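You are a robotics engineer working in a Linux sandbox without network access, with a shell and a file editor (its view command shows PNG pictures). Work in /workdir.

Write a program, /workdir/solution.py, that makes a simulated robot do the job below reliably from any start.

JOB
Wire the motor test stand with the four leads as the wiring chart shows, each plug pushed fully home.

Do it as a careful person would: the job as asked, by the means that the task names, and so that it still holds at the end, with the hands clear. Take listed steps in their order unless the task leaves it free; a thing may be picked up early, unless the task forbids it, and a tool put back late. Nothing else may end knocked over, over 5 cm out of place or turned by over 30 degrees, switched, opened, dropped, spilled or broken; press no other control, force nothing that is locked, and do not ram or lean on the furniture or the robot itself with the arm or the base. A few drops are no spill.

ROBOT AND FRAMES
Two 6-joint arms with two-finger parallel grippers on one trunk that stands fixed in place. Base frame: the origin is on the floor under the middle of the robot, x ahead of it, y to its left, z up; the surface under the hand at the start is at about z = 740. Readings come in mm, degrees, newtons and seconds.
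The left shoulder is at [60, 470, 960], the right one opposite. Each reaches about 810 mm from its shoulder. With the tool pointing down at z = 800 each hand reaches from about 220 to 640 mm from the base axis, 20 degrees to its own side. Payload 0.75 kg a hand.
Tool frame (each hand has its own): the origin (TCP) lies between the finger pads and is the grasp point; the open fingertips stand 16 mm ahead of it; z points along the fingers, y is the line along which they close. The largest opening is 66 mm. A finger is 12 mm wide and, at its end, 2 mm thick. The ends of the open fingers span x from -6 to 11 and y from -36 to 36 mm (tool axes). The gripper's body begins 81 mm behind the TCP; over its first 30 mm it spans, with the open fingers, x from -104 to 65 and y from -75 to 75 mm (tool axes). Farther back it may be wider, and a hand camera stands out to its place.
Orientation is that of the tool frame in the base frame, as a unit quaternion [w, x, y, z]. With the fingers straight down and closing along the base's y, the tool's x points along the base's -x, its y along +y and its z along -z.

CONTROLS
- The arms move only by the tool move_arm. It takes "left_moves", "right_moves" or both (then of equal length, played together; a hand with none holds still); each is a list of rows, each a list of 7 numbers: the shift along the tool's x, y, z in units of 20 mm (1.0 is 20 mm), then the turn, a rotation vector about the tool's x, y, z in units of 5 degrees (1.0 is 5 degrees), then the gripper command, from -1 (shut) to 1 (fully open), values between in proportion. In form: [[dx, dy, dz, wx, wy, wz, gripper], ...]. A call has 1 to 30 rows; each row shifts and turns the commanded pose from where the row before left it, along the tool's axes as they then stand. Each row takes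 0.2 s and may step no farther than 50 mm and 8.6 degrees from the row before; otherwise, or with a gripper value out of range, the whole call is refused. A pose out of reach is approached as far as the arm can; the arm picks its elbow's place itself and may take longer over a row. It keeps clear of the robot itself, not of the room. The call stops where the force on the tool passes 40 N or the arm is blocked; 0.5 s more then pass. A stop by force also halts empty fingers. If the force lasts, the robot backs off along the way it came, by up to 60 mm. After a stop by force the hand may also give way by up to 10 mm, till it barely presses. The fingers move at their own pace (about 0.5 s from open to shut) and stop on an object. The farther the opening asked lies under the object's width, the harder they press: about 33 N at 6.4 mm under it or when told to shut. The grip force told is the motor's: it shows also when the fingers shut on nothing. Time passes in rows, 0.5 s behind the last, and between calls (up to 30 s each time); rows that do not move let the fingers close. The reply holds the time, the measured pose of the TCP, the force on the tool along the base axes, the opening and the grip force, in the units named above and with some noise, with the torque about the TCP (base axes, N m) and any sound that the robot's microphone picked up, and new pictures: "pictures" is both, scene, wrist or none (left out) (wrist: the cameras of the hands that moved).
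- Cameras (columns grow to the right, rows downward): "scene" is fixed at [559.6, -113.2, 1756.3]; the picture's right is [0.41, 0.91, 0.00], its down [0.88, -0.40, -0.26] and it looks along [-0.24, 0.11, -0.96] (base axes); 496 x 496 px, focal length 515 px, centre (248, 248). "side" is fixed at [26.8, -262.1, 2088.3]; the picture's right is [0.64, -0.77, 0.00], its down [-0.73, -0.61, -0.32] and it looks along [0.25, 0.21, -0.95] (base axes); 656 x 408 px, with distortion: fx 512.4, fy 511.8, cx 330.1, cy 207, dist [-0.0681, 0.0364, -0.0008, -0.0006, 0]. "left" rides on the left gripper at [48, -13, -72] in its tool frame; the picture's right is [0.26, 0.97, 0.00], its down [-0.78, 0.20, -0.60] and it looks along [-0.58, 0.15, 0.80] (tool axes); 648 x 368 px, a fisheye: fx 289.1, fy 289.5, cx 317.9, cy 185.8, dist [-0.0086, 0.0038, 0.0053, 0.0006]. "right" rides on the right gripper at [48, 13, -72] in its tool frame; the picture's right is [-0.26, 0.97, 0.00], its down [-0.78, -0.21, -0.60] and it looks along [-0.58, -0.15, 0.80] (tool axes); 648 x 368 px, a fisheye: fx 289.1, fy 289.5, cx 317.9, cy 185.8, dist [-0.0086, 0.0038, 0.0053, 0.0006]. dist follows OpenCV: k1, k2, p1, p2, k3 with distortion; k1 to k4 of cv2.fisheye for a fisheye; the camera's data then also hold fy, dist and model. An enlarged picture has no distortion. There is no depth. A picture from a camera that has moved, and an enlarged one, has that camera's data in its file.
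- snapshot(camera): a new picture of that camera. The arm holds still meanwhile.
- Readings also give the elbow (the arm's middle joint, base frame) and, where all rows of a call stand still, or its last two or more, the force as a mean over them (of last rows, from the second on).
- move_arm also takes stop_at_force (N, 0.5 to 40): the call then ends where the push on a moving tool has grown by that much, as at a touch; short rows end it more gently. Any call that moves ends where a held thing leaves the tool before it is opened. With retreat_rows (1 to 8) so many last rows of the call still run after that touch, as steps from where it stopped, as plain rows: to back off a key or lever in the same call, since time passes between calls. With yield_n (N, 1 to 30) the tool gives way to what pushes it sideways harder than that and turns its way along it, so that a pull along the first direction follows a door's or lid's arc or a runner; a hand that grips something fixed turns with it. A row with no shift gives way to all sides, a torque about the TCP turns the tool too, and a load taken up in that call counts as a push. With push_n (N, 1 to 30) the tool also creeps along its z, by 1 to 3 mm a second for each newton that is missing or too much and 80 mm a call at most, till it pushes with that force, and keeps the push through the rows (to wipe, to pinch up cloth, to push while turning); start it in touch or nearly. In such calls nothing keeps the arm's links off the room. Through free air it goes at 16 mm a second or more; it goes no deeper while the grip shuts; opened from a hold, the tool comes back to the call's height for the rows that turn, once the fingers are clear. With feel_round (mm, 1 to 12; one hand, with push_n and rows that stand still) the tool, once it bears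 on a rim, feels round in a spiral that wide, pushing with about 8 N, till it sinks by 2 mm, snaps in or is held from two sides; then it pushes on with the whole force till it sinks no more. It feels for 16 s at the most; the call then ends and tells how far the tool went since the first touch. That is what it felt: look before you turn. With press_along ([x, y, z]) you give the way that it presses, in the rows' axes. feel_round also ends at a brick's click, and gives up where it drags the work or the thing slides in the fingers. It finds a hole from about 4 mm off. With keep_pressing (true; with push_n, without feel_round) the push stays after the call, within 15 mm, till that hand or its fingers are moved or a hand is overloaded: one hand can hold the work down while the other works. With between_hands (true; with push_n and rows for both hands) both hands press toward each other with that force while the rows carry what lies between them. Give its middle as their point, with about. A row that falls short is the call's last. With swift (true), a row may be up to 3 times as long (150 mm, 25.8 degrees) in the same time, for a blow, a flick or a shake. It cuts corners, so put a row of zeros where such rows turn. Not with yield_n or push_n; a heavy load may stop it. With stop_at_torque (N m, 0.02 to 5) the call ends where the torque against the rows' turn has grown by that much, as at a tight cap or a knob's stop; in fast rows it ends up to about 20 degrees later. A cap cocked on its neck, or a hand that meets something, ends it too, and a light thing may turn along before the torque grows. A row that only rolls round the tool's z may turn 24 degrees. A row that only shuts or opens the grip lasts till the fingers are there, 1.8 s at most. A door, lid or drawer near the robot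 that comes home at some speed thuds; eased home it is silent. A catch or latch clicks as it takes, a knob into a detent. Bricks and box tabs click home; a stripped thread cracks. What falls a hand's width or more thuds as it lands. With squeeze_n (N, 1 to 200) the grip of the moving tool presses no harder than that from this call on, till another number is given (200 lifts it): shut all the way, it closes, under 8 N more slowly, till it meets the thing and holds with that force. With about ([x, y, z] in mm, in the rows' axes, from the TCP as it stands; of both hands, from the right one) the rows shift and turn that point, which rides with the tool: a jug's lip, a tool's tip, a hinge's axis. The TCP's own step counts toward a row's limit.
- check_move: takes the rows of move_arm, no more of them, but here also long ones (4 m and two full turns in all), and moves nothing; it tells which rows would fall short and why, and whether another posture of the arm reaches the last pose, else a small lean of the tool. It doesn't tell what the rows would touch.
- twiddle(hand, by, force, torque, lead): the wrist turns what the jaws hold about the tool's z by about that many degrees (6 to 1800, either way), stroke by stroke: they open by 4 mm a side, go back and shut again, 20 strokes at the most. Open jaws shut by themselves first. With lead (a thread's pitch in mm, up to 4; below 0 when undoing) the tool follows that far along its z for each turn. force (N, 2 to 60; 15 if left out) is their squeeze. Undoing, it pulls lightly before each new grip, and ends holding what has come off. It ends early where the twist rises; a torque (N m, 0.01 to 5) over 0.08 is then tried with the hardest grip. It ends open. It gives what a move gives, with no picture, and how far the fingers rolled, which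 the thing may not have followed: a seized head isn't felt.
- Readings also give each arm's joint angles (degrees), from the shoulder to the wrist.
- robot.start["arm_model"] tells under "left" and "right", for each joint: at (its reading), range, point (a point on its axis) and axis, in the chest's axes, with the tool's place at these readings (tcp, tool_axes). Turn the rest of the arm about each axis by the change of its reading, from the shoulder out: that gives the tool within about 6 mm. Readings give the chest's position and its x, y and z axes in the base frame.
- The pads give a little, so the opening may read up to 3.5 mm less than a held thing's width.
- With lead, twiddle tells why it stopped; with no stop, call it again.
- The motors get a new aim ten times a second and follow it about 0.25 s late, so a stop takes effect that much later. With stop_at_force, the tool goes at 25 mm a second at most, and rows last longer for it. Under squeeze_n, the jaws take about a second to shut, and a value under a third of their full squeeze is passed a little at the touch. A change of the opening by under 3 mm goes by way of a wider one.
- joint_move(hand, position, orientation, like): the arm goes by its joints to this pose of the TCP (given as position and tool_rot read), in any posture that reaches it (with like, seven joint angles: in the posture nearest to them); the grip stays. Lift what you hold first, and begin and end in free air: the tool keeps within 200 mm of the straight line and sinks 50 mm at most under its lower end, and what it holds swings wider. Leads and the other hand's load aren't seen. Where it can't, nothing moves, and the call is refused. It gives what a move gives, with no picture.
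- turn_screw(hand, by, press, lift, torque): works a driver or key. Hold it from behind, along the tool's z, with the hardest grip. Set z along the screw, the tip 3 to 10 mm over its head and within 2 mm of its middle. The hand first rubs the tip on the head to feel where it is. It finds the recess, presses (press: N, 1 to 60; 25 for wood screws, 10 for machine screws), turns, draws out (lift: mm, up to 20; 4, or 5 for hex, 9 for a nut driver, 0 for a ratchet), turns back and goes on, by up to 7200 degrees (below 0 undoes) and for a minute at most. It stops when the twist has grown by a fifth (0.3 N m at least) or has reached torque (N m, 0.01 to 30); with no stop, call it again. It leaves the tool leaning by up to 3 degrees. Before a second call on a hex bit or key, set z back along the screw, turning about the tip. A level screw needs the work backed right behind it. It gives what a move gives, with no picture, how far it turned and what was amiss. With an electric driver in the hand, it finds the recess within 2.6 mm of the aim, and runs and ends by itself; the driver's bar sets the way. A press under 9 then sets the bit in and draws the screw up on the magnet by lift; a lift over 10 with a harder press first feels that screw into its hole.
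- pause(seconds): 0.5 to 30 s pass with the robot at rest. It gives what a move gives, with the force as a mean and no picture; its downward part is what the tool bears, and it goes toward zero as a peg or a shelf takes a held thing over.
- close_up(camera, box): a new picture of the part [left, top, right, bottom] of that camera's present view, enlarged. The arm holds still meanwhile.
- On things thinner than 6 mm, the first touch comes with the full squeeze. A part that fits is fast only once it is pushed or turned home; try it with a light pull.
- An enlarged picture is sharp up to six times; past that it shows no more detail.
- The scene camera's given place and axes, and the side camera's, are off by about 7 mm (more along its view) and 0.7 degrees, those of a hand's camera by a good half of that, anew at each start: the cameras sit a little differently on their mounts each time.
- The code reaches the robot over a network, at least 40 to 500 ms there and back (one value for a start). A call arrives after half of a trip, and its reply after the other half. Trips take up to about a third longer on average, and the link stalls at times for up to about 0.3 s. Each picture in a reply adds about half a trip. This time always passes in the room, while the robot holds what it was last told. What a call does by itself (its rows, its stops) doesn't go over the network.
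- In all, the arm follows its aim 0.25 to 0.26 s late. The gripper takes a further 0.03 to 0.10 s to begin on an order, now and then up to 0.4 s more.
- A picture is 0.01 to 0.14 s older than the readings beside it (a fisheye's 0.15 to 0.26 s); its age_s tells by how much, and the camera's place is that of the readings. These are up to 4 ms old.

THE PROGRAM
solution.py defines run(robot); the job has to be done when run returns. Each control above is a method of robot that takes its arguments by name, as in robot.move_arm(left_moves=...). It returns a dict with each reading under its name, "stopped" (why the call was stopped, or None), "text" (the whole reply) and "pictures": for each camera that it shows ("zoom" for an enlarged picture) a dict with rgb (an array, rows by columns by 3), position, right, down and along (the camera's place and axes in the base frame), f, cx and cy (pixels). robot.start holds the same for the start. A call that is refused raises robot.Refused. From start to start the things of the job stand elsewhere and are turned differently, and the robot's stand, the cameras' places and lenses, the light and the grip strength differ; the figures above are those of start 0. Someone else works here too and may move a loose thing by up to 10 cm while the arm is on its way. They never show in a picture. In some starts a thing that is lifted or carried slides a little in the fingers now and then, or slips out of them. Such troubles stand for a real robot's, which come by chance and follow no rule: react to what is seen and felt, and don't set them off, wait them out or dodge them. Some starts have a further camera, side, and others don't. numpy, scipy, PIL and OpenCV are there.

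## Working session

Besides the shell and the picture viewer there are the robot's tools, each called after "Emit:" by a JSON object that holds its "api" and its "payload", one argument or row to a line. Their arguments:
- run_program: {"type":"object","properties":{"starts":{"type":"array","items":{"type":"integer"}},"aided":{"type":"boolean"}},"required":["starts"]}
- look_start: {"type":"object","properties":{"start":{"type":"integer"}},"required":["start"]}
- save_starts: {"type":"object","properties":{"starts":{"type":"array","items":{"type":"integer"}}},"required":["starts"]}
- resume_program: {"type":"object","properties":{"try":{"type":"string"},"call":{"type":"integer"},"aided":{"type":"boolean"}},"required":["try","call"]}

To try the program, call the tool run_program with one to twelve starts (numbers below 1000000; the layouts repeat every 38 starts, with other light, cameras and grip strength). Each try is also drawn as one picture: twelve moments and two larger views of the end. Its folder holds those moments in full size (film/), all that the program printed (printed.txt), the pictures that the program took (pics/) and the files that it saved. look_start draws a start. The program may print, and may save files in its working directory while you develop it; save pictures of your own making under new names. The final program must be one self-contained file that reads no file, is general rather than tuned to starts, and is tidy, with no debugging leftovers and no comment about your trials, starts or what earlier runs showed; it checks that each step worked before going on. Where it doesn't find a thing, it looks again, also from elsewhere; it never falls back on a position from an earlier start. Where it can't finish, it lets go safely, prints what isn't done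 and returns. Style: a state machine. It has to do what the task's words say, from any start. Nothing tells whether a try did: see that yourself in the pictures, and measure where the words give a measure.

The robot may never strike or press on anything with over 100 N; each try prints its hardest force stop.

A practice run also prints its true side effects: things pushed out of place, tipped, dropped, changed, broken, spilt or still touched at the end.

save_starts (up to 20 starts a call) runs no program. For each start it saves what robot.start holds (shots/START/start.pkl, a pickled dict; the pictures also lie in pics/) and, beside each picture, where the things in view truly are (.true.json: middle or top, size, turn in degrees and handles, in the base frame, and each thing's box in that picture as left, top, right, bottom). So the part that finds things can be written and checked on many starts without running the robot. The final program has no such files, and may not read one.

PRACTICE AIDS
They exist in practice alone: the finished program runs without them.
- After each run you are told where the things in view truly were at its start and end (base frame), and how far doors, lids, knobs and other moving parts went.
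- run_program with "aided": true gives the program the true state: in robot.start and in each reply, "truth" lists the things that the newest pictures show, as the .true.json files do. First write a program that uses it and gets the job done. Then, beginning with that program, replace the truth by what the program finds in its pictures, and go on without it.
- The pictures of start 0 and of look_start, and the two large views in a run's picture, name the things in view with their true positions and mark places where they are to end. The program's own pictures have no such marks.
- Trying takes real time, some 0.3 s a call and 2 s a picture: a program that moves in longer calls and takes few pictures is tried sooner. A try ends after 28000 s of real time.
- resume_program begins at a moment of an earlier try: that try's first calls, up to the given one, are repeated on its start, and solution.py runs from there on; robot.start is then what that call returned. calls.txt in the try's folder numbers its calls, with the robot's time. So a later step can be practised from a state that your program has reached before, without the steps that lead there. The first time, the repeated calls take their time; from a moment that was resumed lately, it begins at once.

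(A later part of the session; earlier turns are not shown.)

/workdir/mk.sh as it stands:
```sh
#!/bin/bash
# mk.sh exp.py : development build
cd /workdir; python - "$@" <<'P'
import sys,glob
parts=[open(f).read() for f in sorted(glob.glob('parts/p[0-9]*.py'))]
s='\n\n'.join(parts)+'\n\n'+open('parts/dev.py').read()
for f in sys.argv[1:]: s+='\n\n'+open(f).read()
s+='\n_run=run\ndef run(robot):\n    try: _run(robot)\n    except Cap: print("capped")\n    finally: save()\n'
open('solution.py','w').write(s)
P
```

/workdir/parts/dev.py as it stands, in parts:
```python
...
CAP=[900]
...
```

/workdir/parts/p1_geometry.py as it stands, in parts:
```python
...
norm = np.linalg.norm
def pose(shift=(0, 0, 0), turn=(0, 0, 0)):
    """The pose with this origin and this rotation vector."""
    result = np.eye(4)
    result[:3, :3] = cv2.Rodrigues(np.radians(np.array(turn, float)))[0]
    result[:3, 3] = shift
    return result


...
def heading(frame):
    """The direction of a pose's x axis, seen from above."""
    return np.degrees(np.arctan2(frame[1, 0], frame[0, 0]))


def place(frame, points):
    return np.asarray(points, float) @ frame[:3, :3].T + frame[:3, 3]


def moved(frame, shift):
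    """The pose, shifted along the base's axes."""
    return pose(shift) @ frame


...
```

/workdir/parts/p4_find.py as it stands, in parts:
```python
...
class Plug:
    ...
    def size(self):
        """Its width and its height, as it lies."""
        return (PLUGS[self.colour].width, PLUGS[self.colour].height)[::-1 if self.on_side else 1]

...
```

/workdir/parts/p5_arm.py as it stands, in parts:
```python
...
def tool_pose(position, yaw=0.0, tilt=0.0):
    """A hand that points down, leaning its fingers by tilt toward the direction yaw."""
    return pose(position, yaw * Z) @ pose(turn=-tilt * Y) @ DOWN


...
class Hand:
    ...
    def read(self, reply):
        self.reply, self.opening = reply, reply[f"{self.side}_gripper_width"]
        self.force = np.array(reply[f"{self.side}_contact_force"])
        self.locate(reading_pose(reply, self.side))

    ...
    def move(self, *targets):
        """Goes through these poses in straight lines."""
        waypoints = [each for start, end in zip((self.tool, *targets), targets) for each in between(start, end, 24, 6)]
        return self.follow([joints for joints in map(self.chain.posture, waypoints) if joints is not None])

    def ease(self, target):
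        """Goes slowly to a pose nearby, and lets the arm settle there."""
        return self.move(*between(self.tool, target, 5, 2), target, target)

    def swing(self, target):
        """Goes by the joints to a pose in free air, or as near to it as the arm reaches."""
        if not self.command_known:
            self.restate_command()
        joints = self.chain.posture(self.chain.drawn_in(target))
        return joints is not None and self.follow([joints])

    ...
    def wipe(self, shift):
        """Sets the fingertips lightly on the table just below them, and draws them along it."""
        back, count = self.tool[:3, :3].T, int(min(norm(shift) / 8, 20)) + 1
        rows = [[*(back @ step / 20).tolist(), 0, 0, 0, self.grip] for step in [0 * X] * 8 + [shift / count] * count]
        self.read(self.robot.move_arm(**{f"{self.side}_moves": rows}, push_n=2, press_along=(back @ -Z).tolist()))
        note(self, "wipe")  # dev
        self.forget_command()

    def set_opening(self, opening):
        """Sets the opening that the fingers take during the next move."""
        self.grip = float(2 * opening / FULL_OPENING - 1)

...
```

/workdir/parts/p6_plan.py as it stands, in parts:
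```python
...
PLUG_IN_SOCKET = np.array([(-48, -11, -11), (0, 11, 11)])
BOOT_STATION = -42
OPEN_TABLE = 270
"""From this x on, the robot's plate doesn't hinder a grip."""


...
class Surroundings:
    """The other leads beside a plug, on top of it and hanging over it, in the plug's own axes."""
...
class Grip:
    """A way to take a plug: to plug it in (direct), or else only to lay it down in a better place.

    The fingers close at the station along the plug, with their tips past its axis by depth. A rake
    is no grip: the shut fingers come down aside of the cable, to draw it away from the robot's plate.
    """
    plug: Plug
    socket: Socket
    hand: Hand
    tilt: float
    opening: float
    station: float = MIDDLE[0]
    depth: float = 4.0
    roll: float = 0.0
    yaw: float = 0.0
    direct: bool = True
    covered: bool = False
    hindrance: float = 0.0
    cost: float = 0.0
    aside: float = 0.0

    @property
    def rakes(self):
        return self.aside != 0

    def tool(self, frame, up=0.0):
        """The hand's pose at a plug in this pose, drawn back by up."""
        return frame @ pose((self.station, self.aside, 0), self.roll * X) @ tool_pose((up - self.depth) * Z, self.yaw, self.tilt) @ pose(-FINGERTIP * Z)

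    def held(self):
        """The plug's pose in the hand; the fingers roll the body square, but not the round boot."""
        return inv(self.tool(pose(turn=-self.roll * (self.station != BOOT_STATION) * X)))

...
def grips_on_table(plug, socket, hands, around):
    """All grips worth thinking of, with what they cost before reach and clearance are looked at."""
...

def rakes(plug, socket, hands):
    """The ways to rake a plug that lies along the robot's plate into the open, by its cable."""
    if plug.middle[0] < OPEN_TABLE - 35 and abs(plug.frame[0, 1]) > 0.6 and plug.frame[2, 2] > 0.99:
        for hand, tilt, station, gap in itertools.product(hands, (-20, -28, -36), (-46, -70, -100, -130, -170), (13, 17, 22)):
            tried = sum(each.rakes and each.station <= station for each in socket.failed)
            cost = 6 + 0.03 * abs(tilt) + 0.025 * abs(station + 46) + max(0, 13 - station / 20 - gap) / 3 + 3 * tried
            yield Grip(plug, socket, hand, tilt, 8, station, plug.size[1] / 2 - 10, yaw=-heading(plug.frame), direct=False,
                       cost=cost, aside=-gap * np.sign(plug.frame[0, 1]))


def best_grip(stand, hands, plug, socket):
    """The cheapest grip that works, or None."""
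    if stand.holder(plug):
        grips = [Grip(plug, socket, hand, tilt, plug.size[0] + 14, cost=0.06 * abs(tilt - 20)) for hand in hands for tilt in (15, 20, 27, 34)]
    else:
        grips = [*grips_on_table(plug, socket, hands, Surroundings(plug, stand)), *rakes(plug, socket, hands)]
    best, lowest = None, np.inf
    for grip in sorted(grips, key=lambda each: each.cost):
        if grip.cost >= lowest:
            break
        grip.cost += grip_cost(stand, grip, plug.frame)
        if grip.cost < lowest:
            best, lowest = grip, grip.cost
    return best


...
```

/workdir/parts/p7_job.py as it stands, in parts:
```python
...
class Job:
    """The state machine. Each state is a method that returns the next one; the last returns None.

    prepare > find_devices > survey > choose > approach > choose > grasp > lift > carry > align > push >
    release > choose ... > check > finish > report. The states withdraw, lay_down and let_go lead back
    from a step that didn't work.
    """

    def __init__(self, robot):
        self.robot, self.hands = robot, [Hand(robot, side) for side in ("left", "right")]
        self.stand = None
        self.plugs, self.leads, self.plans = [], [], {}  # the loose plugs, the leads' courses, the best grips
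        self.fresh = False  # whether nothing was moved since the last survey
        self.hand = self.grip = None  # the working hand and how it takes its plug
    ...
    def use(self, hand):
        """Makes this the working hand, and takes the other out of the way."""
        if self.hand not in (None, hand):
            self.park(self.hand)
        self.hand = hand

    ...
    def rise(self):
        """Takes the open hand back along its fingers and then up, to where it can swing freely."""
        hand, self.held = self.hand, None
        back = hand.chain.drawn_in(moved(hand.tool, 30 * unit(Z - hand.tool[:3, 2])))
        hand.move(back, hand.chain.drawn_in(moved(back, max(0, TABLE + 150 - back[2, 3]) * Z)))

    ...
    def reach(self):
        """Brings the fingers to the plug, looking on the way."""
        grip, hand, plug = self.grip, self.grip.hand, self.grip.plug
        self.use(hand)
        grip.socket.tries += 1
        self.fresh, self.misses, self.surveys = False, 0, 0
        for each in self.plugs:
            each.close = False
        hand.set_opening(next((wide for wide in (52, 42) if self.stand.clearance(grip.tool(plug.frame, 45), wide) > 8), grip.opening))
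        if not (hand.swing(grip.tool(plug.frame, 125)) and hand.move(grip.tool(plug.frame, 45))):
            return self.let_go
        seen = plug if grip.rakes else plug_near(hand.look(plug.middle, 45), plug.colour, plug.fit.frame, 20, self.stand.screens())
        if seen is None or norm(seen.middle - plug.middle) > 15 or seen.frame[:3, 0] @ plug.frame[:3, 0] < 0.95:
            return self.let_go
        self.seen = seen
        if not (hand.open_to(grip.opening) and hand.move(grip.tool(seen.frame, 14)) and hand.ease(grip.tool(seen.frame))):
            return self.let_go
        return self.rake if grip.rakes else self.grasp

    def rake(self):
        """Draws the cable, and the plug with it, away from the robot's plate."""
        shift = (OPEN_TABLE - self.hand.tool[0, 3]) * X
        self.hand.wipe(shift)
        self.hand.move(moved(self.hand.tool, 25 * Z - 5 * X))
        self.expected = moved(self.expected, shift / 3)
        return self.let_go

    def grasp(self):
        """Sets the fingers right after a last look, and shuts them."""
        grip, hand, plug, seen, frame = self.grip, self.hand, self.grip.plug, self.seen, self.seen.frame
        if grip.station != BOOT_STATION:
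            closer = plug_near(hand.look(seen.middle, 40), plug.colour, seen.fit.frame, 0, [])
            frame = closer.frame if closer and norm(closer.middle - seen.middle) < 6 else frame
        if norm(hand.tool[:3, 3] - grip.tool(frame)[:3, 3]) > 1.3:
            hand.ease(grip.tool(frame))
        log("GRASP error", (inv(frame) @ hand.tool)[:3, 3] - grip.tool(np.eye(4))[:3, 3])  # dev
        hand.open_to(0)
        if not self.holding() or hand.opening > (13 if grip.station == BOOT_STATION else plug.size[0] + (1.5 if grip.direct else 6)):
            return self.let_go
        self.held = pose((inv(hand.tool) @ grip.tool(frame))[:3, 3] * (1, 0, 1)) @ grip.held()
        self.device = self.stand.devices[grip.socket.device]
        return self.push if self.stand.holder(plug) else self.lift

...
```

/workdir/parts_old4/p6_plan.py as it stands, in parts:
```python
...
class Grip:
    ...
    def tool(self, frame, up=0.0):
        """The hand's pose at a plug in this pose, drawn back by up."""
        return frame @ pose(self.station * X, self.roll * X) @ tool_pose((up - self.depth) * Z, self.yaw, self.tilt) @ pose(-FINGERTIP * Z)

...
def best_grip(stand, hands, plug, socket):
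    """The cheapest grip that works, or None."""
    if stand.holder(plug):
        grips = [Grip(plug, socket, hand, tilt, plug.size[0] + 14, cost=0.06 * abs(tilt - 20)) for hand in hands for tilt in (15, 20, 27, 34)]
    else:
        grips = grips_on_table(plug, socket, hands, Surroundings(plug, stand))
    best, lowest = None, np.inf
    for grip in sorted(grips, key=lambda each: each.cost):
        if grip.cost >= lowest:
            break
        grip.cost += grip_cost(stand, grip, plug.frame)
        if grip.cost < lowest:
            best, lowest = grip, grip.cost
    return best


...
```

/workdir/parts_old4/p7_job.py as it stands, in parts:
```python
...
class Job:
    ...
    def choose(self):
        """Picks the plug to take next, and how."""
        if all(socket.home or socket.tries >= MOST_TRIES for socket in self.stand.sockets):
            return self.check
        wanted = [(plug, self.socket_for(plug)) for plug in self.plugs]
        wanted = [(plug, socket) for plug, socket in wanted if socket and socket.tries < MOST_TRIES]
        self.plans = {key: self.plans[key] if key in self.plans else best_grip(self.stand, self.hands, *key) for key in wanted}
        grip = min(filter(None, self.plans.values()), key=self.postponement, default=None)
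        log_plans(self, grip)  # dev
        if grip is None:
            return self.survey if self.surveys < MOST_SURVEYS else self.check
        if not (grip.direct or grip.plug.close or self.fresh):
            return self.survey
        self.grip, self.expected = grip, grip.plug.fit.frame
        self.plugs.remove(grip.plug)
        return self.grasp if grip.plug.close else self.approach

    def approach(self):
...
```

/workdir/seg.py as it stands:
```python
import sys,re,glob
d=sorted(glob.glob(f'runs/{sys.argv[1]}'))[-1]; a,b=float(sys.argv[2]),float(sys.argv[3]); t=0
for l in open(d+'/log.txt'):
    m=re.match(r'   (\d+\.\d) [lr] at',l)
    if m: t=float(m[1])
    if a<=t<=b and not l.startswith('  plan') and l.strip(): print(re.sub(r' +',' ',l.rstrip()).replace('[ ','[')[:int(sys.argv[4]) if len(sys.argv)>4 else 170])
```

```bash
cd /workdir; python seg.py 026_start5 79 140 200; echo; grep -h "PLAN\|wipe" runs/026_start{4,11,15}/log.txt | cut -c1-200
```

```text
 79.1 r at [201.5 -223.6 945.9] 9 err [0.3 2.9 2.8] F [1.2 1.7 4. ] w 65.9 g 0.1
 [27] green 0.67: share 0.64 n 155 cost 0.4 [192. -263.7 744.3] hd -99.3 [-0.5 -1.9]
STATE choose
 PLAN green [195. -247. 744.] -> motor t0f0 right RAKE-17 st -130 op 8 dep -3.0 roll 0.0 tilt -28 yaw 99.29992336168417 hind 0.0 cost 9.8 post -50.0 close
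STATE reach
 82.0 r at [202.7 -133.9 884.2] 9 err [-1. -1.3 -1.6] F [-6.4 -7.8 -0.2] w 51.8 g 0.1
 83.5 r at [205.7 -130.1 808.2] 4 err [1.9 2.5 2.4] F [1. 2.1 2.7] w 51.8 g 0.1
 84.5 r at [204.7 -130.7 806.1] 1 err [1. 2. 0.3] F [0.8 2.1 3.1] w 7.2 g 0.0
 85.5 r at [205.4 -131.3 777. ] 2 err [1.6 1.3 2.1] F [0.1 2.4 3.4] w 7.2 g 0.1
 87.3 r at [204. -133.8 759.4] 6 err [0.2 -1.2 -1.4] F [1.4 1.9 3.5] w 7.2 g 0.1
STATE rake
 91.3 r at [257.5 -131.6 755.2] wipe err [53.8 1.1 -5.6] F [-9.1 -8.1 4.5] w 6.8 g 0.0
 92.3 r at [261.5 -133.2 774.9] 2 err [9. -1.6 -5.3] F [6.9 7.4 -6.4] w 7.2 g 0.1
STATE let_go
 93.2 r at [261.3 -133.5 775.1] 1 err [8.8 -1.9 -5.1] F [7.3 7.4 -6.7] w 7.2 g 0.0
 95.0 r at [266. -135.6 888.2] 6 err [-2.7 -2.2 -1.8] F [-1.4 -0.9 -5.5] w 7.2 g 0.0
STATE approach
 95.8 r at [260.7 -136. 889.9] restated err [-8. -2.6 -0.1] F [-3.7 -5.1 -2.8] w 7.2 g 0.0
 98.2 r at [228.2 -225.5 939.3] 9 err [-1.8 2.4 -1.4] F [5.6 6.9 0. ] w 65.9 g 0.1
 [28] green 0.95: share 0.94 n 164 cost 1.1 [200.5 -254.2 746.4] hd -120.2 [-0. -1.1]
STATE choose
 PLAN green [209. -239. 746.] -> motor t1f1 right RAKE-22 st -170 op 8 dep -3.0 roll 0.0 tilt -20 yaw 120.15799142456429 hind 0.0 cost 9.7 post -50.0 close
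STATE reach
 101.1 r at [271. -97.8 887. ] 8 err [-1.3 -1.6 -2.1] F [-7.9 -8.6 -0.3] w 51.8 g 0.1
 102.5 r at [272.8 -94.7 810.8] 4 err [0.4 1.4 1.7] F [0.7 1.7 3.8] w 51.8 g 0.1
 103.6 r at [272.8 -94.5 809.8] 1 err [0.4 1.6 0.7] F [1. 2.3 3.6] w 8.3 g 0.1
 104.6 r at [272.9 -96.3 778.9] 2 err [0.5 -0.1 0.8] F [1.3 2.1 3.2] w 8.3 g 0.1
 106.2 r at [272. -96. 763.] 5 err [-0.3 0.1 -1.1] F [-5. -5.9 3.3] w 8.3 g 0.0
STATE rake
 108.6 r at [272.1 -95.8 757.6] wipe err [-0.2 0.3 -6.5] F [0.2 -3.2 7.8] w 7.9 g 0.1
 109.7 r at [263.7 -95.3 773.9] 2 err [-3.3 0.5 -8.7] F [6.4 8.6 -5.5] w 8.3 g 0.1
STATE let_go
 110.5 r at [263.3 -95.7 774.1] 1 err [-3.7 0.1 -8.5] F [6.2 6.4 -6.1] w 8.3 g 0.1
 112.3 r at [266.7 -97.3 888.7] 6 err [-1.9 -1.7 -1.3] F [-1.3 -0.5 -5.4] w 8.3 g 0.0
STATE approach
 113.1 r at [268.2 -100.4 889.7] restated err [-0.4 -4.8 -0.3] F [-2.7 -2.5 -3.8] w 8.3 g 0.1
 115.6 r at [222.8 -218.3 944. ] 9 err [1.9 1.8 0.9] F [5.5 7.3 -0.8] w 65.9 g 0.1
 [29] green 0.96: share 0.95 n 175 cost 0.0 [200.8 -254.8 746.4] hd -119.0 [1.1 -1.7]
STATE choose
 PLAN green [209. -240. 746.] -> motor t2f2 right RAKE-22 st -170 op 8 dep -3.0 roll 0.0 tilt -20 yaw 119.04954646310851 hind 0.0 cost 12.7 post -50.0 close
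STATE reach
 118.6 r at [268.1 -98.5 886.6] 9 err [-1.5 -2.9 -2.4] F [-6.7 -9.5 -0.1] w 51.8 g 0.1
 120.0 r at [270.1 -93.3 811.7] 4 err [0.4 2.3 2.8] F [1.2 3. 4. ] w 51.8 g 0.0
 121.0 r at [269.8 -93.3 810.5] 1 err [0.2 2.3 1.6] F [0.3 2.2 4.1] w 8.3 g 0.1
 122.0 r at [270.5 -95.1 778.9] 2 err [0.9 0.4 0.9] F [0.7 1. 3.9] w 8.3 g 0.1
 123.7 r at [267.7 -98.2 760.9] 5 err [-1.9 -2.7 -3. ] F [-5. -6.3 2.6] w 8.3 g 0.0
STATE rake
 126.1 r at [267.5 -98.5 759.1] wipe err [-2.1 -2.9 -4.8] F [-6.9 -9.2 5.8] w 7.9 g 0.0
 127.1 r at [264.6 -99.7 778.1] 2 err [2.1 -1.3 -6. ] F [7.4 9.5 -5. ] w 8.3 g 0.0
STATE let_go
 127.9 r at [264.1 -100. 778.1] 1 err [1.6 -1.6 -6. ] F [7.8 9. -5.3] w 8.3 g 0.0
 129.8 r at [268. -101.2 888.8] 6 err [-1.5 -1.4 -1.2] F [-0.9 -0.8 -5.8] w 8.3 g 0.1
STATE approach
 130.6 r at [267.5 -103.1 890.6] restated err [-2. -3.3 0.6] F [-4.7 -6.8 -3.1] w 8.3 g 0.1
 133.0 r at [221.1 -219.8 940.4] 9 err [-1.4 0.8 -2.4] F [5.1 8.4 1.1] w 65.9 g 0.2
 [30] green 0.98: share 0.94 n 174 cost 0.0 [200.1 -256.8 746. ] hd -118.8 [1.3 -1.6]
STATE choose
 PLAN grey [416. 321. 746.] -> jog b t0f0 left direct st -17 op 35 dep 4.8 roll 0 tilt 20 yaw 0 hind 0.0 cost 0.0 post 3.1
STATE approach
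 136.0 r at [308.5 -369.5 1067.6] 9 err [-1.3 0.5 -1. ] F [-1. -0.4 -6. ] w 65.9 g 0.2
 137.6 l at [435.5 312.2 942. ] 5 err [-2.2 0.6 -0.7] F [-10.3 5.2 -1.9] w 65.9 g 0.0
 [31] grey 0.86: share 0.89 n 166 cost 0.2 [417.9 333.2 741.6] hd 95.0 [-0.8 0. ]
STATE choose
 PLAN grey [419. 316. 742.] -> jog b t0f0 left direct st -17 op 35 dep 5.2 roll 0 tilt 15 yaw 0 hind 0.0 cost 0.3 post 2.1 close
STATE reach

  PLAN green [ 189. -268.  743.] -> motor t0f0 right RAKE-17 st -100 op 8 dep -3.0 roll 0.0 tilt -36 yaw 99.90490070003365 hind 0.0 cost 9.7 post -50.0 
  PLAN green [ 189. -267.  744.] -> motor t0f0 right RAKE-17 st -130 op 8 dep -3.0 roll 0.0 tilt -28 yaw 99.08205976747008 hind 0.0 cost 9.8 post -50.0 close
   89.8 r at [ 254.9 -154.6  753.9] wipe err [56.9 -1.6 -7.6] F [-12.2  -5.5   6.4] w 7.7 g 0.1  
  PLAN green [ 209. -265.  745.] -> motor t1f1 right RAKE-22 st -170 op 8 dep -3.0 roll 0.0 tilt -20 yaw 116.03853947503092 hind 0.0 cost 9.7 post -50.0 close
   108.3 r at [ 262.3 -118.2  755.8] wipe err [-0.  -0.7 -7.2] F [-8.6 -6.4  9.4] w 7.7 g 0.0  
  PLAN green [ 209. -266.  745.] -> motor t2f2 right RAKE-22 st -170 op 8 dep -3.0 roll 0.0 tilt -20 yaw 115.79465433860929 hind 0.0 cost 12.7 post -50.0 close
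   126.4 r at [ 262.2 -118.1  755.5] wipe err [ 0.7  0.6 -7.1] F [-7.4 -7.8 11.1] w 7.3 g 0.0  
  PLAN grey [255.  20. 743.] -> servo t0f0 left direct st -17 op 29 dep 5.2 roll 0 tilt 15 yaw 0 hind 0.0 cost 0.8 post 1.1 
  PLAN grey [258.  17. 744.] -> servo t0f0 left direct st -17 op 29 dep 5.2 roll 0 tilt 15 yaw 0 hind 0.0 cost 0.8 post 0.1 close
  PLAN green [204. 344. 747.] -> servo t0f0 left RAKE17 st -46 op 8 dep -3.0 roll 0.0 tilt -28 yaw -89.35359662704431 hind 0.0 cost 6.9 post -50.0 
  PLAN green [ 200. -268.  740.] -> motor t0f0 right RAKE-13 st -46 op 8 dep -3.0 roll 0.0 tilt -36 yaw 92.6891644701446 hind 0.0 cost 9.9 post -50.0 
  PLAN green [204. 342. 746.] -> servo t0f0 left RAKE17 st -46 op 8 dep -3.0 roll 0.0 tilt -28 yaw -88.88393648170812 hind 0.0 cost 6.9 post -50.0 close
   96.7 l at [261.6 312.2 755.6] wipe err [67.8 -1.4 -7.1] F [-9.3  0.6  8.8] w 7.8 g 0.1  
  PLAN green [ 199. -270.  742.] -> motor t0f0 right RAKE-13 st -46 op 8 dep -3.0 roll 0.0 tilt -36 yaw 91.53844617652723 hind 0.0 cost 9.2 post -50.0 
  PLAN green [ 198. -263.  740.] -> motor t0f0 right RAKE-13 st -46 op 8 dep -3.0 roll 0.0 tilt -36 yaw 92.70619281934134 hind 0.0 cost 10.5 post -50.0 
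  PLAN green [ 198. -265.  743.] -> motor t0f0 right RAKE-13 st -46 op 8 dep -3.0 roll 0.0 tilt -36 yaw 91.72043671394947 hind 0.0 cost 9.0 post -50.0 close
   140.1 r at [ 259.7 -226.5  756.9] wipe err [64.1  8.8 -2. ] F [-10.2  -1.7   9.2] w 7.8 g 0.0  
  PLAN grey [346. 256. 740.] -> jog b t0f0 left direct st -17 op 35 dep 4.8 roll 0 tilt 20 yaw 0 hind 0.0 cost 0.0 post 3.1 
  PLAN grey [346. 256. 745.] -> jog b t0f0 left direct st -17 op 35 dep 4.8 roll 0 tilt 20 yaw 0 hind 0.0 cost 0.0 post 2.1 close
  PLAN green [ 232. -229.  738.] -> motor t0f0 right RAKE-17 st -46 op 8 dep -3.0 roll 0.0 tilt -28 yaw 88.37663988706656 hind 0.0 cost 6.8 post -50.0 
  PLAN green [203. 387. 746.] -> servo t0f0 left RAKE13 st -46 op 8 dep -3.0 roll 0.0 tilt -36 yaw -92.8901265908831 hind 0.0 cost 9.8 post -50.0 
  PLAN yellow [208. 118. 748.] -> servo t0f0 left RAKE17 st -46 op 8 dep -2.0 roll 0.0 tilt -20 yaw -103.84340963064263 hind 0.0 cost 6.6 post -50.0 
  PLAN green [202. 386. 746.] -> servo t0f0 left RAKE13 st -46 op 8 dep -3.0 roll 0.0 tilt -36 yaw -92.59570512712918 hind 0.0 cost 10.5 post -50.0 close
  PLAN yellow [206. 117. 747.] -> servo t0f0 left RAKE17 st -46 op 8 dep -2.0 roll 0.0 tilt -28 yaw -103.85092085577381 hind 0.0 cost 6.8 post -50.0 
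  PLAN green [203. 386. 746.] -> servo t1f1 left RAKE13 st -100 op 8 dep -3.0 roll 0.0 tilt -36 yaw -92.80454997091809 hind 0.0 cost 10.2 post -50.0 
  PLAN green [ 232. -229.  738.] -> motor t0f0 right RAKE-17 st -46 op 8 dep -3.0 roll 0.0 tilt -28 yaw 88.23222529469474 hind 0.0 cost 6.8 post -50.0 
  PLAN yellow [207. 118. 747.] -> servo t0f0 left RAKE17 st -46 op 8 dep -2.0 roll 0.0 tilt -28 yaw -103.96449934189714 hind 0.0 cost 6.8 post -50.0 
  PLAN green [203. 386. 746.] -> servo t1f1 left RAKE13 st -100 op 8 dep -3.0 roll 0.0 tilt -36 yaw -92.55853776823628 hind 0.0 cost 11.3 post -50.0 close
   182.6 l at [256.3 301.1 753.9] wipe err [53.5 -1.5 -8.2] F [-12.3   2.4   8.9] w 7.7 g 0.4  
```

```bash
cd /workdir; python seg.py 026_start15 112 190 210 | grep -v "^ \(green\|yellow\|grey\|orange\)" | head -60; python seg.py 026_start11 100 140 150 | head -50
```

```text
 113.8 l at [201. 354.2 888.3] 11 err [0.9 -2.5 1. ] F [6.4 -3.1 -1.9] w 52.0 g 0.0
 115.7 l at [201.8 354.8 835.6] 4 err [1.7 -1.9 28.4] F [0. 0.1 1.8] w 52.0 g 0.1 ["left hand out of reach, approached as far as the arm can: row 3 (row 3: the arm would meet the robot's body; short by 8.0 mm a
STATE let_go
 116.9 l at [201.6 354.9 835.4] 1 err [1.5 -1.8 28.2] F [-0.7 1.8 3.2] w 52.0 g 0.1
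 118.8 l at [206.8 355.2 887.2] 4 err [-4. 0.1 -2.8] F [-0.9 0.3 -5.3] w 52.0 g 0.1
STATE approach
 120.0 l at [208.3 355.5 888. ] restated err [-2.5 0.5 -2. ] F [-3. -0.3 -3.7] w 52.0 g 0.1
 122.2 l at [221.7 375.9 943.3] 6 err [-0.6 1.3 0. ] F [5.8 -2.9 1. ] w 66.0 g 0.0
 [29] green 0.98: share 0.95 n 177 cost 0.0 [201.9 403.1 746.5] hd 92.6 [0. -1.1]
STATE choose
 PLAN yellow [206. 117. 747.] -> servo t0f0 left RAKE17 st -46 op 8 dep -2.0 roll 0.0 tilt -28 yaw -103.85092085577381 hind 0.0 cost 6.8 post -50.0
STATE survey
 126.1 l at [342.4 118.2 1050.5] 9 err [-2. -1.8 -8.7] F [-5.8 9. -4.6] w 66.0 g 0.0
 128.9 l at [311.5 121.7 1069.8] 3 err [1.7 1.7 1.2] F [-8.9 9.7 -5.3] w 66.0 g 0.0
 132.3 l at [345.3 372. 1065.4] 7 err [1. 2. 6.2] F [6.1 -3.1 4.1] w 66.0 g 0.1
 135.0 l at [309.7 369.5 1067.2] 3 err [-0.1 -0.5 -1.4] F [-6.9 0.8 -5.3] w 66.0 g 0.0
 137.3 l at [309.4 369. 1067.8] 1 err [-0.4 -1. -0.8] F [-4.5 0.5 -2.4] w 66.0 g 0.1
 139.7 r at [343.2 -120.1 1056. ] 7 err [-1.2 -0.1 -3.2] F [-6.2 -9.1 -4.9] w 66.0 g 0.2
 142.4 r at [312.4 -119.9 1069.6] 3 err [2.6 0.1 1. ] F [-8.1 -9.3 -5.9] w 66.0 g 0.0
 145.9 r at [342.2 -368.3 1058.1] 7 err [-2.2 1.7 -1.2] F [7.1 3. 3.9] w 66.0 g 0.0
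 148.6 r at [309.3 -371. 1068. ] 3 err [-0.5 -1. -0.5] F [-7.6 -1.5 -5.6] w 66.0 g 0.1
PLUGS
STATE choose
 PLAN green [203. 386. 746.] -> servo t1f1 left RAKE13 st -100 op 8 dep -3.0 roll 0.0 tilt -36 yaw -92.80454997091809 hind 0.0 cost 10.2 post -50.0
STATE approach
 152.1 r at [310.1 -370.6 1069. ] 1 err [0.3 -0.6 0.4] F [-7.1 -2.7 -4.5] w 66.0 g 0.2
 154.2 l at [224.4 374.3 943.7] 5 err [1.1 -0.3 0.7] F [5.2 -2.3 0.7] w 66.0 g 0.1
 [38] green 1.00: share 0.93 n 178 cost 0.0 [201.9 403.1 746.4] hd 92.6 [0.3 -1. ]
STATE choose
 PLAN green [232. -229. 738.] -> motor t0f0 right RAKE-17 st -46 op 8 dep -3.0 roll 0.0 tilt -28 yaw 88.23222529469474 hind 0.0 cost 6.8 post -50.0
STATE approach
 157.2 l at [308.7 367.9 1068. ] 5 err [-1.1 -2.1 -0.6] F [-6.7 2. -4.9] w 66.0 g 0.1
 159.9 r at [247. -209.2 937. ] 8 err [1.3 1.2 1.6] F [0.4 0.5 2.9] w 66.0 g 0.0
 [39] green 1.00: share 0.94 n 164 cost 0.4 [232.3 -242.4 744.9] hd -87.6 [0.3 -1.5]
STATE choose
 PLAN yellow [207. 118. 747.] -> servo t0f0 left RAKE17 st -46 op 8 dep -2.0 roll 0.0 tilt -28 yaw -103.96449934189714 hind 0.0 cost 6.8 post -50.0
STATE approach
 163.7 r at [309.6 -369. 1066.6] 8 err [-0.2 1. -2. ] F [0.2 0.8 -5. ] w 66.0 g 0.0
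 166.8 l at [217.8 97.1 941.5] 10 err [1.6 0.8 -2.8] F [-4.5 9.5 -1.1] w 66.0 g 0.0
 [40] yellow 0.98: share 0.93 n 169 cost 0.1 [202.1 133.3 747.3] hd 103.8 [-0. -0.3]
STATE choose
 PLAN green [203. 386. 746.] -> servo t1f1 left RAKE13 st -100 op 8 dep -3.0 roll 0.0 tilt -36 yaw -92.55853776823628 hind 0.0 cost 11.3 post -50.0 close
STATE reach
 171.1 l at [206.2 301.5 887.1] 11 err [3.4 -1.1 0.1] F [6.9 -3.8 -2. ] w 52.0 g 0.1
 172.8 l at [202.6 303.5 808.9] 4 err [-0.2 0.8 1.9] F [1.9 -0.7 3.8] w 52.0 g 0.0
 174.5 l at [201.4 303.5 808.1] 1 err [-1.3 0.9 1. ] F [-1. 1. 3.] w 7.7 g 0.1
 176.1 l at [204.7 302.3 776.2] 2 err [2. -0.4 0.2] F [-4.3 3. 4.6] w 7.7 g 0.0
 178.2 l at [202. 302.2 761.5] 5 err [-0.8 -0.4 -0.5] F [0.7 0.1 4.4] w 7.7 g 0.1
STATE rake
 182.6 l at [256.3 301.1 753.9] wipe err [53.5 -1.5 -8.2] F [-12.3 2.4 8.9] w 7.7 g 0.4
 184.1 l at [258.4 303.7 772.8] 2 err [7.1 2.6 -6.1] F [4.9 -1.9 -6.6] w 7.7 g 0.0
STATE let_go
 185.4 l at [257.5 304.1 773.2] 1 err [6.2 3. -5.6] F [3.3 -1.9 -4.8] w 7.7 g 0.1
 187.5 l at [264.6 305.8 888.8] 6 err [-2.4 1.9 -1.2] F [0.3 -0.1 -6.4] w 7.7 g 0.0
STATE approach
 188.8 l at [260. 304.1 891.7] restated err [-7. 0.1 1.7] F [-0.8 0.8 -3.1] w 7.7 g 0.0
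 100.5 l at [265.4 316.9 889.7] 6 err [-2.6 1.8 -0.3] F [-0.3 1.2 -5.6] w 7.8 g 0.1
STATE approach
 101.4 l at [263.4 315.7 890.9] restated err [-4.6 0.7 0.9] F [3.4 -0.7 -3.4] w 7.8 g 0.1
 103.3 l at [244. 327.8 941.6] 6 err [-3.8 -0.5 -1. ] F [6.9 -4. 0.3] w 65.9 g 0.0
 [27] green 0.98: share 0.86 n 160 cost 0.9 [277.7 357.8 744.4] hd 77.5 [-2.6 -1.3]
STATE choose
 PLAN green [199. -270. 742.] -> motor t0f0 right RAKE-13 st -46 op 8 dep -3.0 roll 0.0 tilt -36 yaw 91.53844617652723 hind 0.0 cost 9.2 post -50.0
STATE survey
 106.0 l at [335.3 120.6 1052.3] 7 err [-2. 0.6 -6.9] F [-6.2 9.3 -3.9] w 65.9 g 0.0
 108.0 l at [311. 119.4 1070.9] 3 err [1.2 -0.6 2.3] F [-10.3 9.9 -6.1] w 65.9 g 0.0
 110.7 l at [336.3 369.8 1064.1] 7 err [-1.1 -0.2 4.8] F [6.1 -4. 2.8] w 65.9 g 0.1
 112.8 l at [311. 369.7 1066.9] 4 err [1.2 -0.3 -1.7] F [-7.5 1.3 -4.6] w 65.9 g 0.0
 114.4 l at [310.3 370.4 1069.6] 1 err [0.5 0.4 1. ] F [-2.7 -0.1 -4.8] w 65.9 g 0.1
 116.5 r at [334.1 -118. 1060.9] 7 err [-3.3 2. 1.7] F [-5.8 -9. -4.3] w 65.9 g 0.0
 118.7 r at [312.3 -121.6 1068.8] 3 err [2.5 -1.6 0.2] F [-9.3 -9.4 -5.4] w 65.9 g 0.1
 121.6 r at [336.8 -367.6 1061.7] 7 err [-0.6 2.4 2.5] F [5.5 3.5 2.9] w 65.9 g 0.0
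 123.5 r at [310.2 -372.2 1067.7] 3 err [0.3 -2.2 -0.9] F [-6.4 -0.9 -4.3] w 65.9 g 0.1
PLUGS
 green [271.97 341.51 745.62] 78 0.99
 orange [368.7 -354.06 749.64] -93 1.00
 green [198.24 -262.59 739.62] -93 1.00
 yellow [325.87 -226.89 743.58] -102 1.00
 orange [358.38 40.63 748.89] 94 1.00
 yellow [424.27 257.55 744.53] 77 0.98
 grey [345.55 256.13 739.87] 94 0.94
 grey [426.75 -85.48 744.8 ] -88 0.95
STATE choose
 PLAN green [198. -263. 740.] -> motor t0f0 right RAKE-13 st -46 op 8 dep -3.0 roll 0.0 tilt -36 yaw 92.70619281934134 hind 0.0 cost 10.5 post -50.0
STATE approach
 127.3 r at [211.7 -245.1 938.2] 9 err [0.6 -1.8 1.6] F [0.7 0.4 2.8] w 65.9 g 0.0
 [36] green 1.00: share 0.92 n 165 cost 0.4 [197.8 -281.7 743.6] hd -91.7 [0.8 -2.1]
STATE choose
 PLAN green [198. -265. 743.] -> motor t0f0 right RAKE-13 st -46 op 8 dep -3.0 roll 0.0 tilt -36 yaw 91.72043671394947 hind 0.0 cost 9.0 post -50.0 cl
STATE reach
 130.4 r at [196.1 -234.2 883.4] 9 err [0.5 1.2 -0.5] F [-5.7 -6. 0.3] w 52.2 g 0.2
 131.9 r at [196.3 -234.3 806.2] 4 err [0.8 1. 2.3] F [1. 1.3 3.7] w 52.2 g 0.1
 133.0 r at [195.6 -234.5 804.7] 1 err [0.1 0.8 0.8] F [2.2 1. 1.7] w 8.9 g 0.1
 134.1 r at [196.7 -234.9 772.3] 2 err [1.2 0.4 -0.6] F [-4.2 -3.7 4.2] w 8.9 g 0.0
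 135.8 r at [196.3 -234.5 760.7] 5 err [0.7 0.9 1.8] F [-2.7 -2.8 4. ] w 8.9 g 0.0
STATE rake
```

```bash
cd /workdir; cp parts_old4/p7_job.py parts/p7_job.py; python - <<'E'
p=open('parts/p6_plan.py').read()
old=p[p.index("def rakes("):p.index("def best_grip(")]
new='''def rakes(plug, socket, hands):
    """The ways to rake a plug that lies along the robot's plate into the open; after a miss, from farther along its cable."""
    misses = sum(norm(each[:2] - plug.frame[:2, 3]) < 8 for each in socket.places)
    for hand, tilt, station, gap in itertools.product(hands, (-20, -28, -36), (-48, -70, -100, -130, -170), (13, 17, 22)):
        cost = 5 + 2 * misses + 0.03 * abs(tilt) + 0.025 * abs(station + 48 + 45 * misses) + max(0, 13 - station / 20 - gap) / 3
        if place(plug.frame, station * X)[0] < OPEN_TABLE - 30 and abs(plug.frame[0, 1]) > 0.6 and plug.frame[2, 2] > 0.99:
            yield Grip(plug, socket, hand, tilt, 8, station, plug.size[1] / 2 - 22, yaw=-heading(plug.frame), direct=False,
                       cost=cost, aside=-gap * np.sign(plug.frame[0, 1]))


'''
p=p.replace(old,new)
open('parts/p6_plan.py','w').write(p)
p=open('parts/p5_arm.py').read()
p=p.replace("[0 * X] * 8 + [shift / count] * count","[0 * X] * 10 + [shift / count] * count").replace("int(min(norm(shift) / 8, 20)) + 1","int(min(norm(shift) / 8, 19)) + 1")
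open('parts/p5_arm.py','w').write(p)
p=open('parts/p7_job.py').read()
p=p.replace('''        return self.grasp if grip.plug.close else self.approach
''','''        if not grip.plug.close:
            return self.approach
        self.use(grip.hand)
        grip.socket.tries += 1
        self.fresh, self.misses, self.surveys = False, 0, 0
        for each in self.plugs:
            each.close = False
        return self.rake if grip.rakes else self.grasp
''')
p=p.replace('''        grip, hand, plug = self.grip, self.grip.hand, self.grip.plug
        self.use(hand)
        grip.socket.tries += 1
        self.fresh, self.misses, self.surveys = False, 0, 0
        for each in self.plugs:
            each.close = False
''','''        grip, hand, plug = self.grip, self.hand, self.grip.plug
''')
p=p.replace('''    def grasp(self):''','''    def rake(self):
        """Sets the shut fingers behind the cable, as near to the plate as the robot lets them, and draws the plug out."""
        grip, hand, frame = self.grip, self.hand, self.grip.plug.frame
        behind, boot = grip.tool(frame), place(frame, -52 * X)
        grip.socket.places.append(frame[:3, 3])
        hand.set_opening(grip.opening)
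        if hand.swing(moved(behind, 15 * X + 110 * Z)) and hand.move(moved(behind, 15 * X)):
            hand.ease(behind)
            hand.wipe(np.array([OPEN_TABLE + 15, boot[1], hand.tool[2, 3]]) - hand.tool[:3, 3])
            hand.move(moved(hand.tool, 25 * Z - 5 * X))
            self.expected = moved(self.expected, (OPEN_TABLE - boot[0]) / 2 * X)
        self.rise()
        return self.approach

    def grasp(self):''')
p=p.replace('''The states withdraw, lay_down and let_go lead back
    from a step that didn't work.''','''The states rake and lay_down put a plug where it
    is easier to take; withdraw and let_go lead back from a step that didn't work.''')
open('parts/p7_job.py','w').write(p)
E
cat > e8.py <<'E'
CAP[0]=230
_post=Job.postponement
Job.postponement=lambda s,g: _post(s,g)-50*g.rakes
def grasp(s): raise Cap
Job.grasp=grasp
E
./mk.sh e8.py; python -c "import solution"
```

```text
Traceback (most recent call last):
  File "<string>", line 1, in <module>
    import solution
  File "/workdir/solution.py", line 952
    """The ways to rake a plug that lies along the robot's plate into the open; after a miss, from farther along its cable."""
    ^^^^^^^^^^^^^^^^^^^^^^^^^^^^^^^^^^^^^^^^^^^^^^^^^^^^^^^^^^^^^^^^^^^^^^^^^^^^^^^^^^^^^^^^^^^^^^^^^^^^^^^^^^^^^^^^^^^^^^^^^^
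IndentationError: expected an indented block after function definition on line 951
```

Emit:
{"api": "run_program", "payload": {
  "starts": [4,5,15,23,26]
}}

```text
start 4: the program crashed; ended at 0 s after 0 calls; force stops 0; side effects: none; picture: runs/027_start4/film.png
truly, at the start (base frame, mm): orange lead middle [369.0, -143.0, 745.0]; orange plug middle [360.0, 60.0, 750.0], turned 2.0 degrees; orange plug middle [375.0, -346.0, 750.0], turned -178.0 degrees; grey lead middle [361.0, 162.0, 745.0]; grey plug middle [425.0, 331.0, 748.0], turned -16.0 degrees; grey plug middle [255.0, 17.0, 749.0], turned 136.0 degrees; yellow lead middle [323.0, -14.0, 743.0]; yellow plug middle [294.0, 237.0, 748.0], turned 6.0 degrees; yellow plug middle [348.0, -266.0, 748.0], turned -174.0 degrees; green lead middle [239.0, 35.0, 743.0]; green plug middle [289.0, 343.0, 747.0], turned -9.0 degrees; green plug middle [186.0, -273.0, 747.0], turned 171.0 degrees
truly, at the end (base frame, mm): orange lead middle [369.0, -143.0, 745.0]; orange plug middle [360.0, 60.0, 750.0], turned 2.0 degrees; orange plug middle [375.0, -346.0, 750.0], turned -178.0 degrees; grey lead middle [361.0, 162.0, 745.0]; grey plug middle [425.0, 331.0, 748.0], turned -16.0 degrees; grey plug middle [255.0, 17.0, 749.0], turned 136.0 degrees; yellow lead middle [323.0, -14.0, 743.0]; yellow plug middle [294.0, 237.0, 748.0], turned 6.0 degrees; yellow plug middle [348.0, -266.0, 748.0], turned -174.0 degrees; green lead middle [239.0, 35.0, 743.0]; green plug middle [289.0, 343.0, 747.0], turned -9.0 degrees; green plug middle [186.0, -273.0, 747.0], turned 171.0 degrees
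Traceback (most recent call last):
  File "solution.py", line 952
    """The ways to rake a plug that lies along the robot's plate into the open; after a miss, from farther along its cable."""
    ^^^^^^^^^^^^^^^^^^^^^^^^^^^^^^^^^^^^^^^^^^^^^^^^^^^^^^^^^^^^^^^^^^^^^^^^^^^^^^^^^^^^^^^^^^^^^^^^^^^^^^^^^^^^^^^^^^^^^^^^^^
IndentationError: expected an indented block after function definition on line 951

start 5: the program crashed; ended at 0 s after 0 calls; force stops 0; side effects: none; picture: runs/027_start5/film.png
truly, at the start (base frame, mm): orange lead middle [365.0, 55.0, 746.0]; orange plug middle [395.0, 255.0, 750.0], turned -6.0 degrees; orange plug middle [313.0, -141.0, 751.0], turned 162.0 degrees; grey lead middle [425.0, 141.0, 744.0]; grey plug middle [408.0, 323.0, 748.0], turned 5.0 degrees; grey plug middle [439.0, -41.0, 748.0], turned -175.0 degrees; yellow lead middle [340.0, -81.0, 743.0]; yellow plug middle [291.0, 167.0, 748.0], turned 11.0 degrees; yellow plug middle [387.0, -329.0, 748.0], turned -169.0 degrees; green lead middle [242.0, 56.0, 743.0]; green plug middle [292.0, 365.0, 747.0], turned -9.0 degrees; green plug middle [189.0, -252.0, 747.0], turned 171.0 degrees; wiring chart middle [732.0, 71.0, 873.0], turned -89.0 degrees
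truly, at the end (base frame, mm): orange lead middle [365.0, 55.0, 746.0]; orange plug middle [395.0, 255.0, 750.0], turned -6.0 degrees; orange plug middle [313.0, -141.0, 751.0], turned 162.0 degrees; grey lead middle [425.0, 141.0, 744.0]; grey plug middle [408.0, 323.0, 748.0], turned 5.0 degrees; grey plug middle [439.0, -41.0, 748.0], turned -175.0 degrees; yellow lead middle [340.0, -81.0, 743.0]; yellow plug middle [291.0, 167.0, 748.0], turned 11.0 degrees; yellow plug middle [387.0, -329.0, 748.0], turned -169.0 degrees; green lead middle [242.0, 56.0, 743.0]; green plug middle [292.0, 365.0, 747.0], turned -9.0 degrees; green plug middle [189.0, -252.0, 747.0], turned 171.0 degrees; wiring chart middle [732.0, 71.0, 873.0], turned -89.0 degrees
Traceback (most recent call last):
  File "solution.py", line 952
    """The ways to rake a plug that lies along the robot's plate into the open; after a miss, from farther along its cable."""
    ^^^^^^^^^^^^^^^^^^^^^^^^^^^^^^^^^^^^^^^^^^^^^^^^^^^^^^^^^^^^^^^^^^^^^^^^^^^^^^^^^^^^^^^^^^^^^^^^^^^^^^^^^^^^^^^^^^^^^^^^^^
IndentationError: expected an indented block after function definition on line 951

start 15: the program crashed; ended at 0 s after 0 calls; force stops 0; side effects: none; picture: runs/027_start15/film.png
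truly, at the start (base frame, mm): orange lead middle [445.0, -61.0, 745.0]; orange plug middle [450.0, 142.0, 750.0], turned -2.0 degrees; orange plug middle [437.0, -264.0, 750.0], turned 178.0 degrees; grey lead middle [363.0, 266.0, 744.0]; grey plug middle [360.0, 449.0, 748.0], turned 1.0 degrees; grey plug middle [364.0, 84.0, 748.0], turned -179.0 degrees; yellow lead middle [254.0, -122.0, 743.0]; yellow plug middle [197.0, 125.0, 748.0], turned 14.0 degrees; yellow plug middle [307.0, -369.0, 748.0], turned -167.0 degrees; green lead middle [211.0, 81.0, 743.0]; green plug middle [192.0, 393.0, 747.0], turned 3.0 degrees; green plug middle [226.0, -231.0, 747.0], turned -177.0 degrees; wiring chart middle [722.0, 24.0, 873.0], turned -89.0 degrees
truly, at the end (base frame, mm): orange lead middle [445.0, -61.0, 745.0]; orange plug middle [450.0, 142.0, 750.0], turned -2.0 degrees; orange plug middle [437.0, -264.0, 750.0], turned 178.0 degrees; grey lead middle [363.0, 266.0, 744.0]; grey plug middle [360.0, 449.0, 748.0], turned 1.0 degrees; grey plug middle [364.0, 84.0, 748.0], turned -179.0 degrees; yellow lead middle [254.0, -122.0, 743.0]; yellow plug middle [197.0, 125.0, 748.0], turned 14.0 degrees; yellow plug middle [307.0, -369.0, 748.0], turned -167.0 degrees; green lead middle [211.0, 81.0, 743.0]; green plug middle [192.0, 393.0, 747.0], turned 3.0 degrees; green plug middle [226.0, -231.0, 747.0], turned -177.0 degrees; wiring chart middle [722.0, 24.0, 873.0], turned -89.0 degrees
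Traceback (most recent call last):
  File "solution.py", line 952
    """The ways to rake a plug that lies along the robot's plate into the open; after a miss, from farther along its cable."""
    ^^^^^^^^^^^^^^^^^^^^^^^^^^^^^^^^^^^^^^^^^^^^^^^^^^^^^^^^^^^^^^^^^^^^^^^^^^^^^^^^^^^^^^^^^^^^^^^^^^^^^^^^^^^^^^^^^^^^^^^^^^
IndentationError: expected an indented block after function definition on line 951

start 23: the program crashed; ended at 0 s after 0 calls; force stops 0; side effects: none; picture: runs/027_start23/film.png
truly, at the start (base frame, mm): orange lead middle [321.0, -61.0, 745.0]; orange plug middle [322.0, 142.0, 750.0], turned 0.0 degrees; orange plug middle [322.0, -265.0, 750.0], turned -179.0 degrees; grey lead middle [353.0, 83.0, 744.0]; grey plug middle [367.0, 265.0, 748.0], turned -5.0 degrees; grey plug middle [339.0, -99.0, 748.0], turned 177.0 degrees; yellow lead middle [238.0, -105.0, 743.0]; yellow plug middle [280.0, 144.0, 748.0], turned -9.0 degrees; yellow plug middle [196.0, -355.0, 748.0], turned 173.0 degrees; green lead middle [220.0, 83.0, 744.0]; green plug middle [279.0, 386.0, 747.0], turned -5.0 degrees; green plug middle [237.0, -215.0, 750.0], turned -157.0 degrees
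truly, at the end (base frame, mm): orange lead middle [321.0, -61.0, 745.0]; orange plug middle [322.0, 142.0, 750.0], turned 0.0 degrees; orange plug middle [322.0, -265.0, 750.0], turned -179.0 degrees; grey lead middle [353.0, 83.0, 744.0]; grey plug middle [367.0, 265.0, 748.0], turned -5.0 degrees; grey plug middle [339.0, -99.0, 748.0], turned 177.0 degrees; yellow lead middle [238.0, -105.0, 743.0]; yellow plug middle [280.0, 144.0, 748.0], turned -9.0 degrees; yellow plug middle [196.0, -355.0, 748.0], turned 173.0 degrees; green lead middle [220.0, 83.0, 744.0]; green plug middle [279.0, 386.0, 747.0], turned -5.0 degrees; green plug middle [237.0, -215.0, 750.0], turned -157.0 degrees
Traceback (most recent call last):
  File "solution.py", line 952
    """The ways to rake a plug that lies along the robot's plate into the open; after a miss, from farther along its cable."""
    ^^^^^^^^^^^^^^^^^^^^^^^^^^^^^^^^^^^^^^^^^^^^^^^^^^^^^^^^^^^^^^^^^^^^^^^^^^^^^^^^^^^^^^^^^^^^^^^^^^^^^^^^^^^^^^^^^^^^^^^^^^
IndentationError: expected an indented block after function definition on line 951

start 26: the program crashed; ended at 0 s after 0 calls; force stops 0; side effects: none; picture: runs/027_start26/film.png
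truly, at the start (base frame, mm): orange lead middle [416.0, -144.0, 745.0]; orange plug middle [394.0, 57.0, 750.0], turned 6.0 degrees; orange plug middle [434.0, -347.0, 750.0], turned -174.0 degrees; grey lead middle [307.0, 89.0, 745.0]; grey plug middle [329.0, 270.0, 748.0], turned -9.0 degrees; grey plug middle [324.0, -89.0, 751.0], turned -162.0 degrees; yellow lead middle [242.0, -45.0, 743.0]; yellow plug middle [192.0, 203.0, 748.0], turned 11.0 degrees; yellow plug middle [291.0, -293.0, 748.0], turned -169.0 degrees; green lead middle [299.0, -93.0, 744.0]; green plug middle [258.0, 216.0, 747.0], turned 8.0 degrees; green plug middle [324.0, -403.0, 747.0], turned -174.0 degrees; wiring chart middle [719.0, 14.0, 873.0], turned -89.0 degrees
truly, at the end (base frame, mm): orange lead middle [416.0, -144.0, 745.0]; orange plug middle [394.0, 57.0, 750.0], turned 6.0 degrees; orange plug middle [434.0, -347.0, 750.0], turned -174.0 degrees; grey lead middle [307.0, 89.0, 745.0]; grey plug middle [329.0, 270.0, 748.0], turned -9.0 degrees; grey plug middle [324.0, -89.0, 751.0], turned -162.0 degrees; yellow lead middle [242.0, -45.0, 743.0]; yellow plug middle [192.0, 203.0, 748.0], turned 11.0 degrees; yellow plug middle [291.0, -293.0, 748.0], turned -169.0 degrees; green lead middle [299.0, -93.0, 744.0]; green plug middle [258.0, 216.0, 747.0], turned 8.0 degrees; green plug middle [324.0, -403.0, 747.0], turned -174.0 degrees; wiring chart middle [719.0, 14.0, 873.0], turned -89.0 degrees
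Traceback (most recent call last):
  File "solution.py", line 952
    """The ways to rake a plug that lies along the robot's plate into the open; after a miss, from farther along its cable."""
    ^^^^^^^^^^^^^^^^^^^^^^^^^^^^^^^^^^^^^^^^^^^^^^^^^^^^^^^^^^^^^^^^^^^^^^^^^^^^^^^^^^^^^^^^^^^^^^^^^^^^^^^^^^^^^^^^^^^^^^^^^^
IndentationError: expected an indented block after function definition on line 951
```

```bash
cd /workdir; cp parts_old4/p6_plan.py parts/p6_plan.py; python - <<'E'
p=open('parts/p6_plan.py').read()
def rep(a,b):
    global p
    assert p.count(a)==1,a
    p=p.replace(a,b)
rep('''    The fingers close at the station along the plug, with their tips past its axis by depth.
    """''','''    The fingers close at the station along the plug, with their tips past its axis by depth. A rake
    is no grip: the shut fingers come down aside of the cable, to draw it away from the robot's plate.
    """''')
rep('''    hindrance: float = 0.0
    cost: float = 0.0
''','''    hindrance: float = 0.0
    cost: float = 0.0
    aside: float = 0.0

    @property
    def rakes(self):
        return self.aside != 0
''')
rep("return frame @ pose(self.station * X, self.roll * X) @ tool_pose(","return frame @ pose((self.station, self.aside, 0), self.roll * X) @ tool_pose(")
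rep("def best_grip(",'''def rakes_for(plug, socket, hands):
    """The ways to rake a plug that lies along the robot's plate into the open; after a miss, from farther along its cable."""
    misses = sum(norm(each[:2] - plug.frame[:2, 3]) < 8 for each in socket.places)
    for hand, tilt, station, gap in itertools.product(hands, (-20, -28, -36), (-48, -70, -100, -130, -170), (13, 17, 22)):
        cost = 5 + 2 * misses + 0.03 * abs(tilt) + 0.025 * abs(station + 48 + 45 * misses) + max(0, 13 - station / 20 - gap) / 3
        if place(plug.frame, station * X)[0] < OPEN_TABLE - 30 and abs(plug.frame[0, 1]) > 0.6 and plug.frame[2, 2] > 0.99:
            yield Grip(plug, socket, hand, tilt, 8, station, plug.size[1] / 2 - 22, yaw=-heading(plug.frame), direct=False,
                       cost=cost, aside=-gap * np.sign(plug.frame[0, 1]))


def best_grip(''')
rep("grips = grips_on_table(plug, socket, hands, Surroundings(plug, stand))","grips = [*grips_on_table(plug, socket, hands, Surroundings(plug, stand)), *rakes_for(plug, socket, hands)]")
rep("BOOT_STATION = -42\n","BOOT_STATION = -42\nOPEN_TABLE = 270\n\"\"\"From this x on, the robot's plate doesn't hinder a grip.\"\"\"\n")
open('parts/p6_plan.py','w').write(p)
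E
./mk.sh e8.py; python -c "import solution; print('ok')"
```

```text
ok
```

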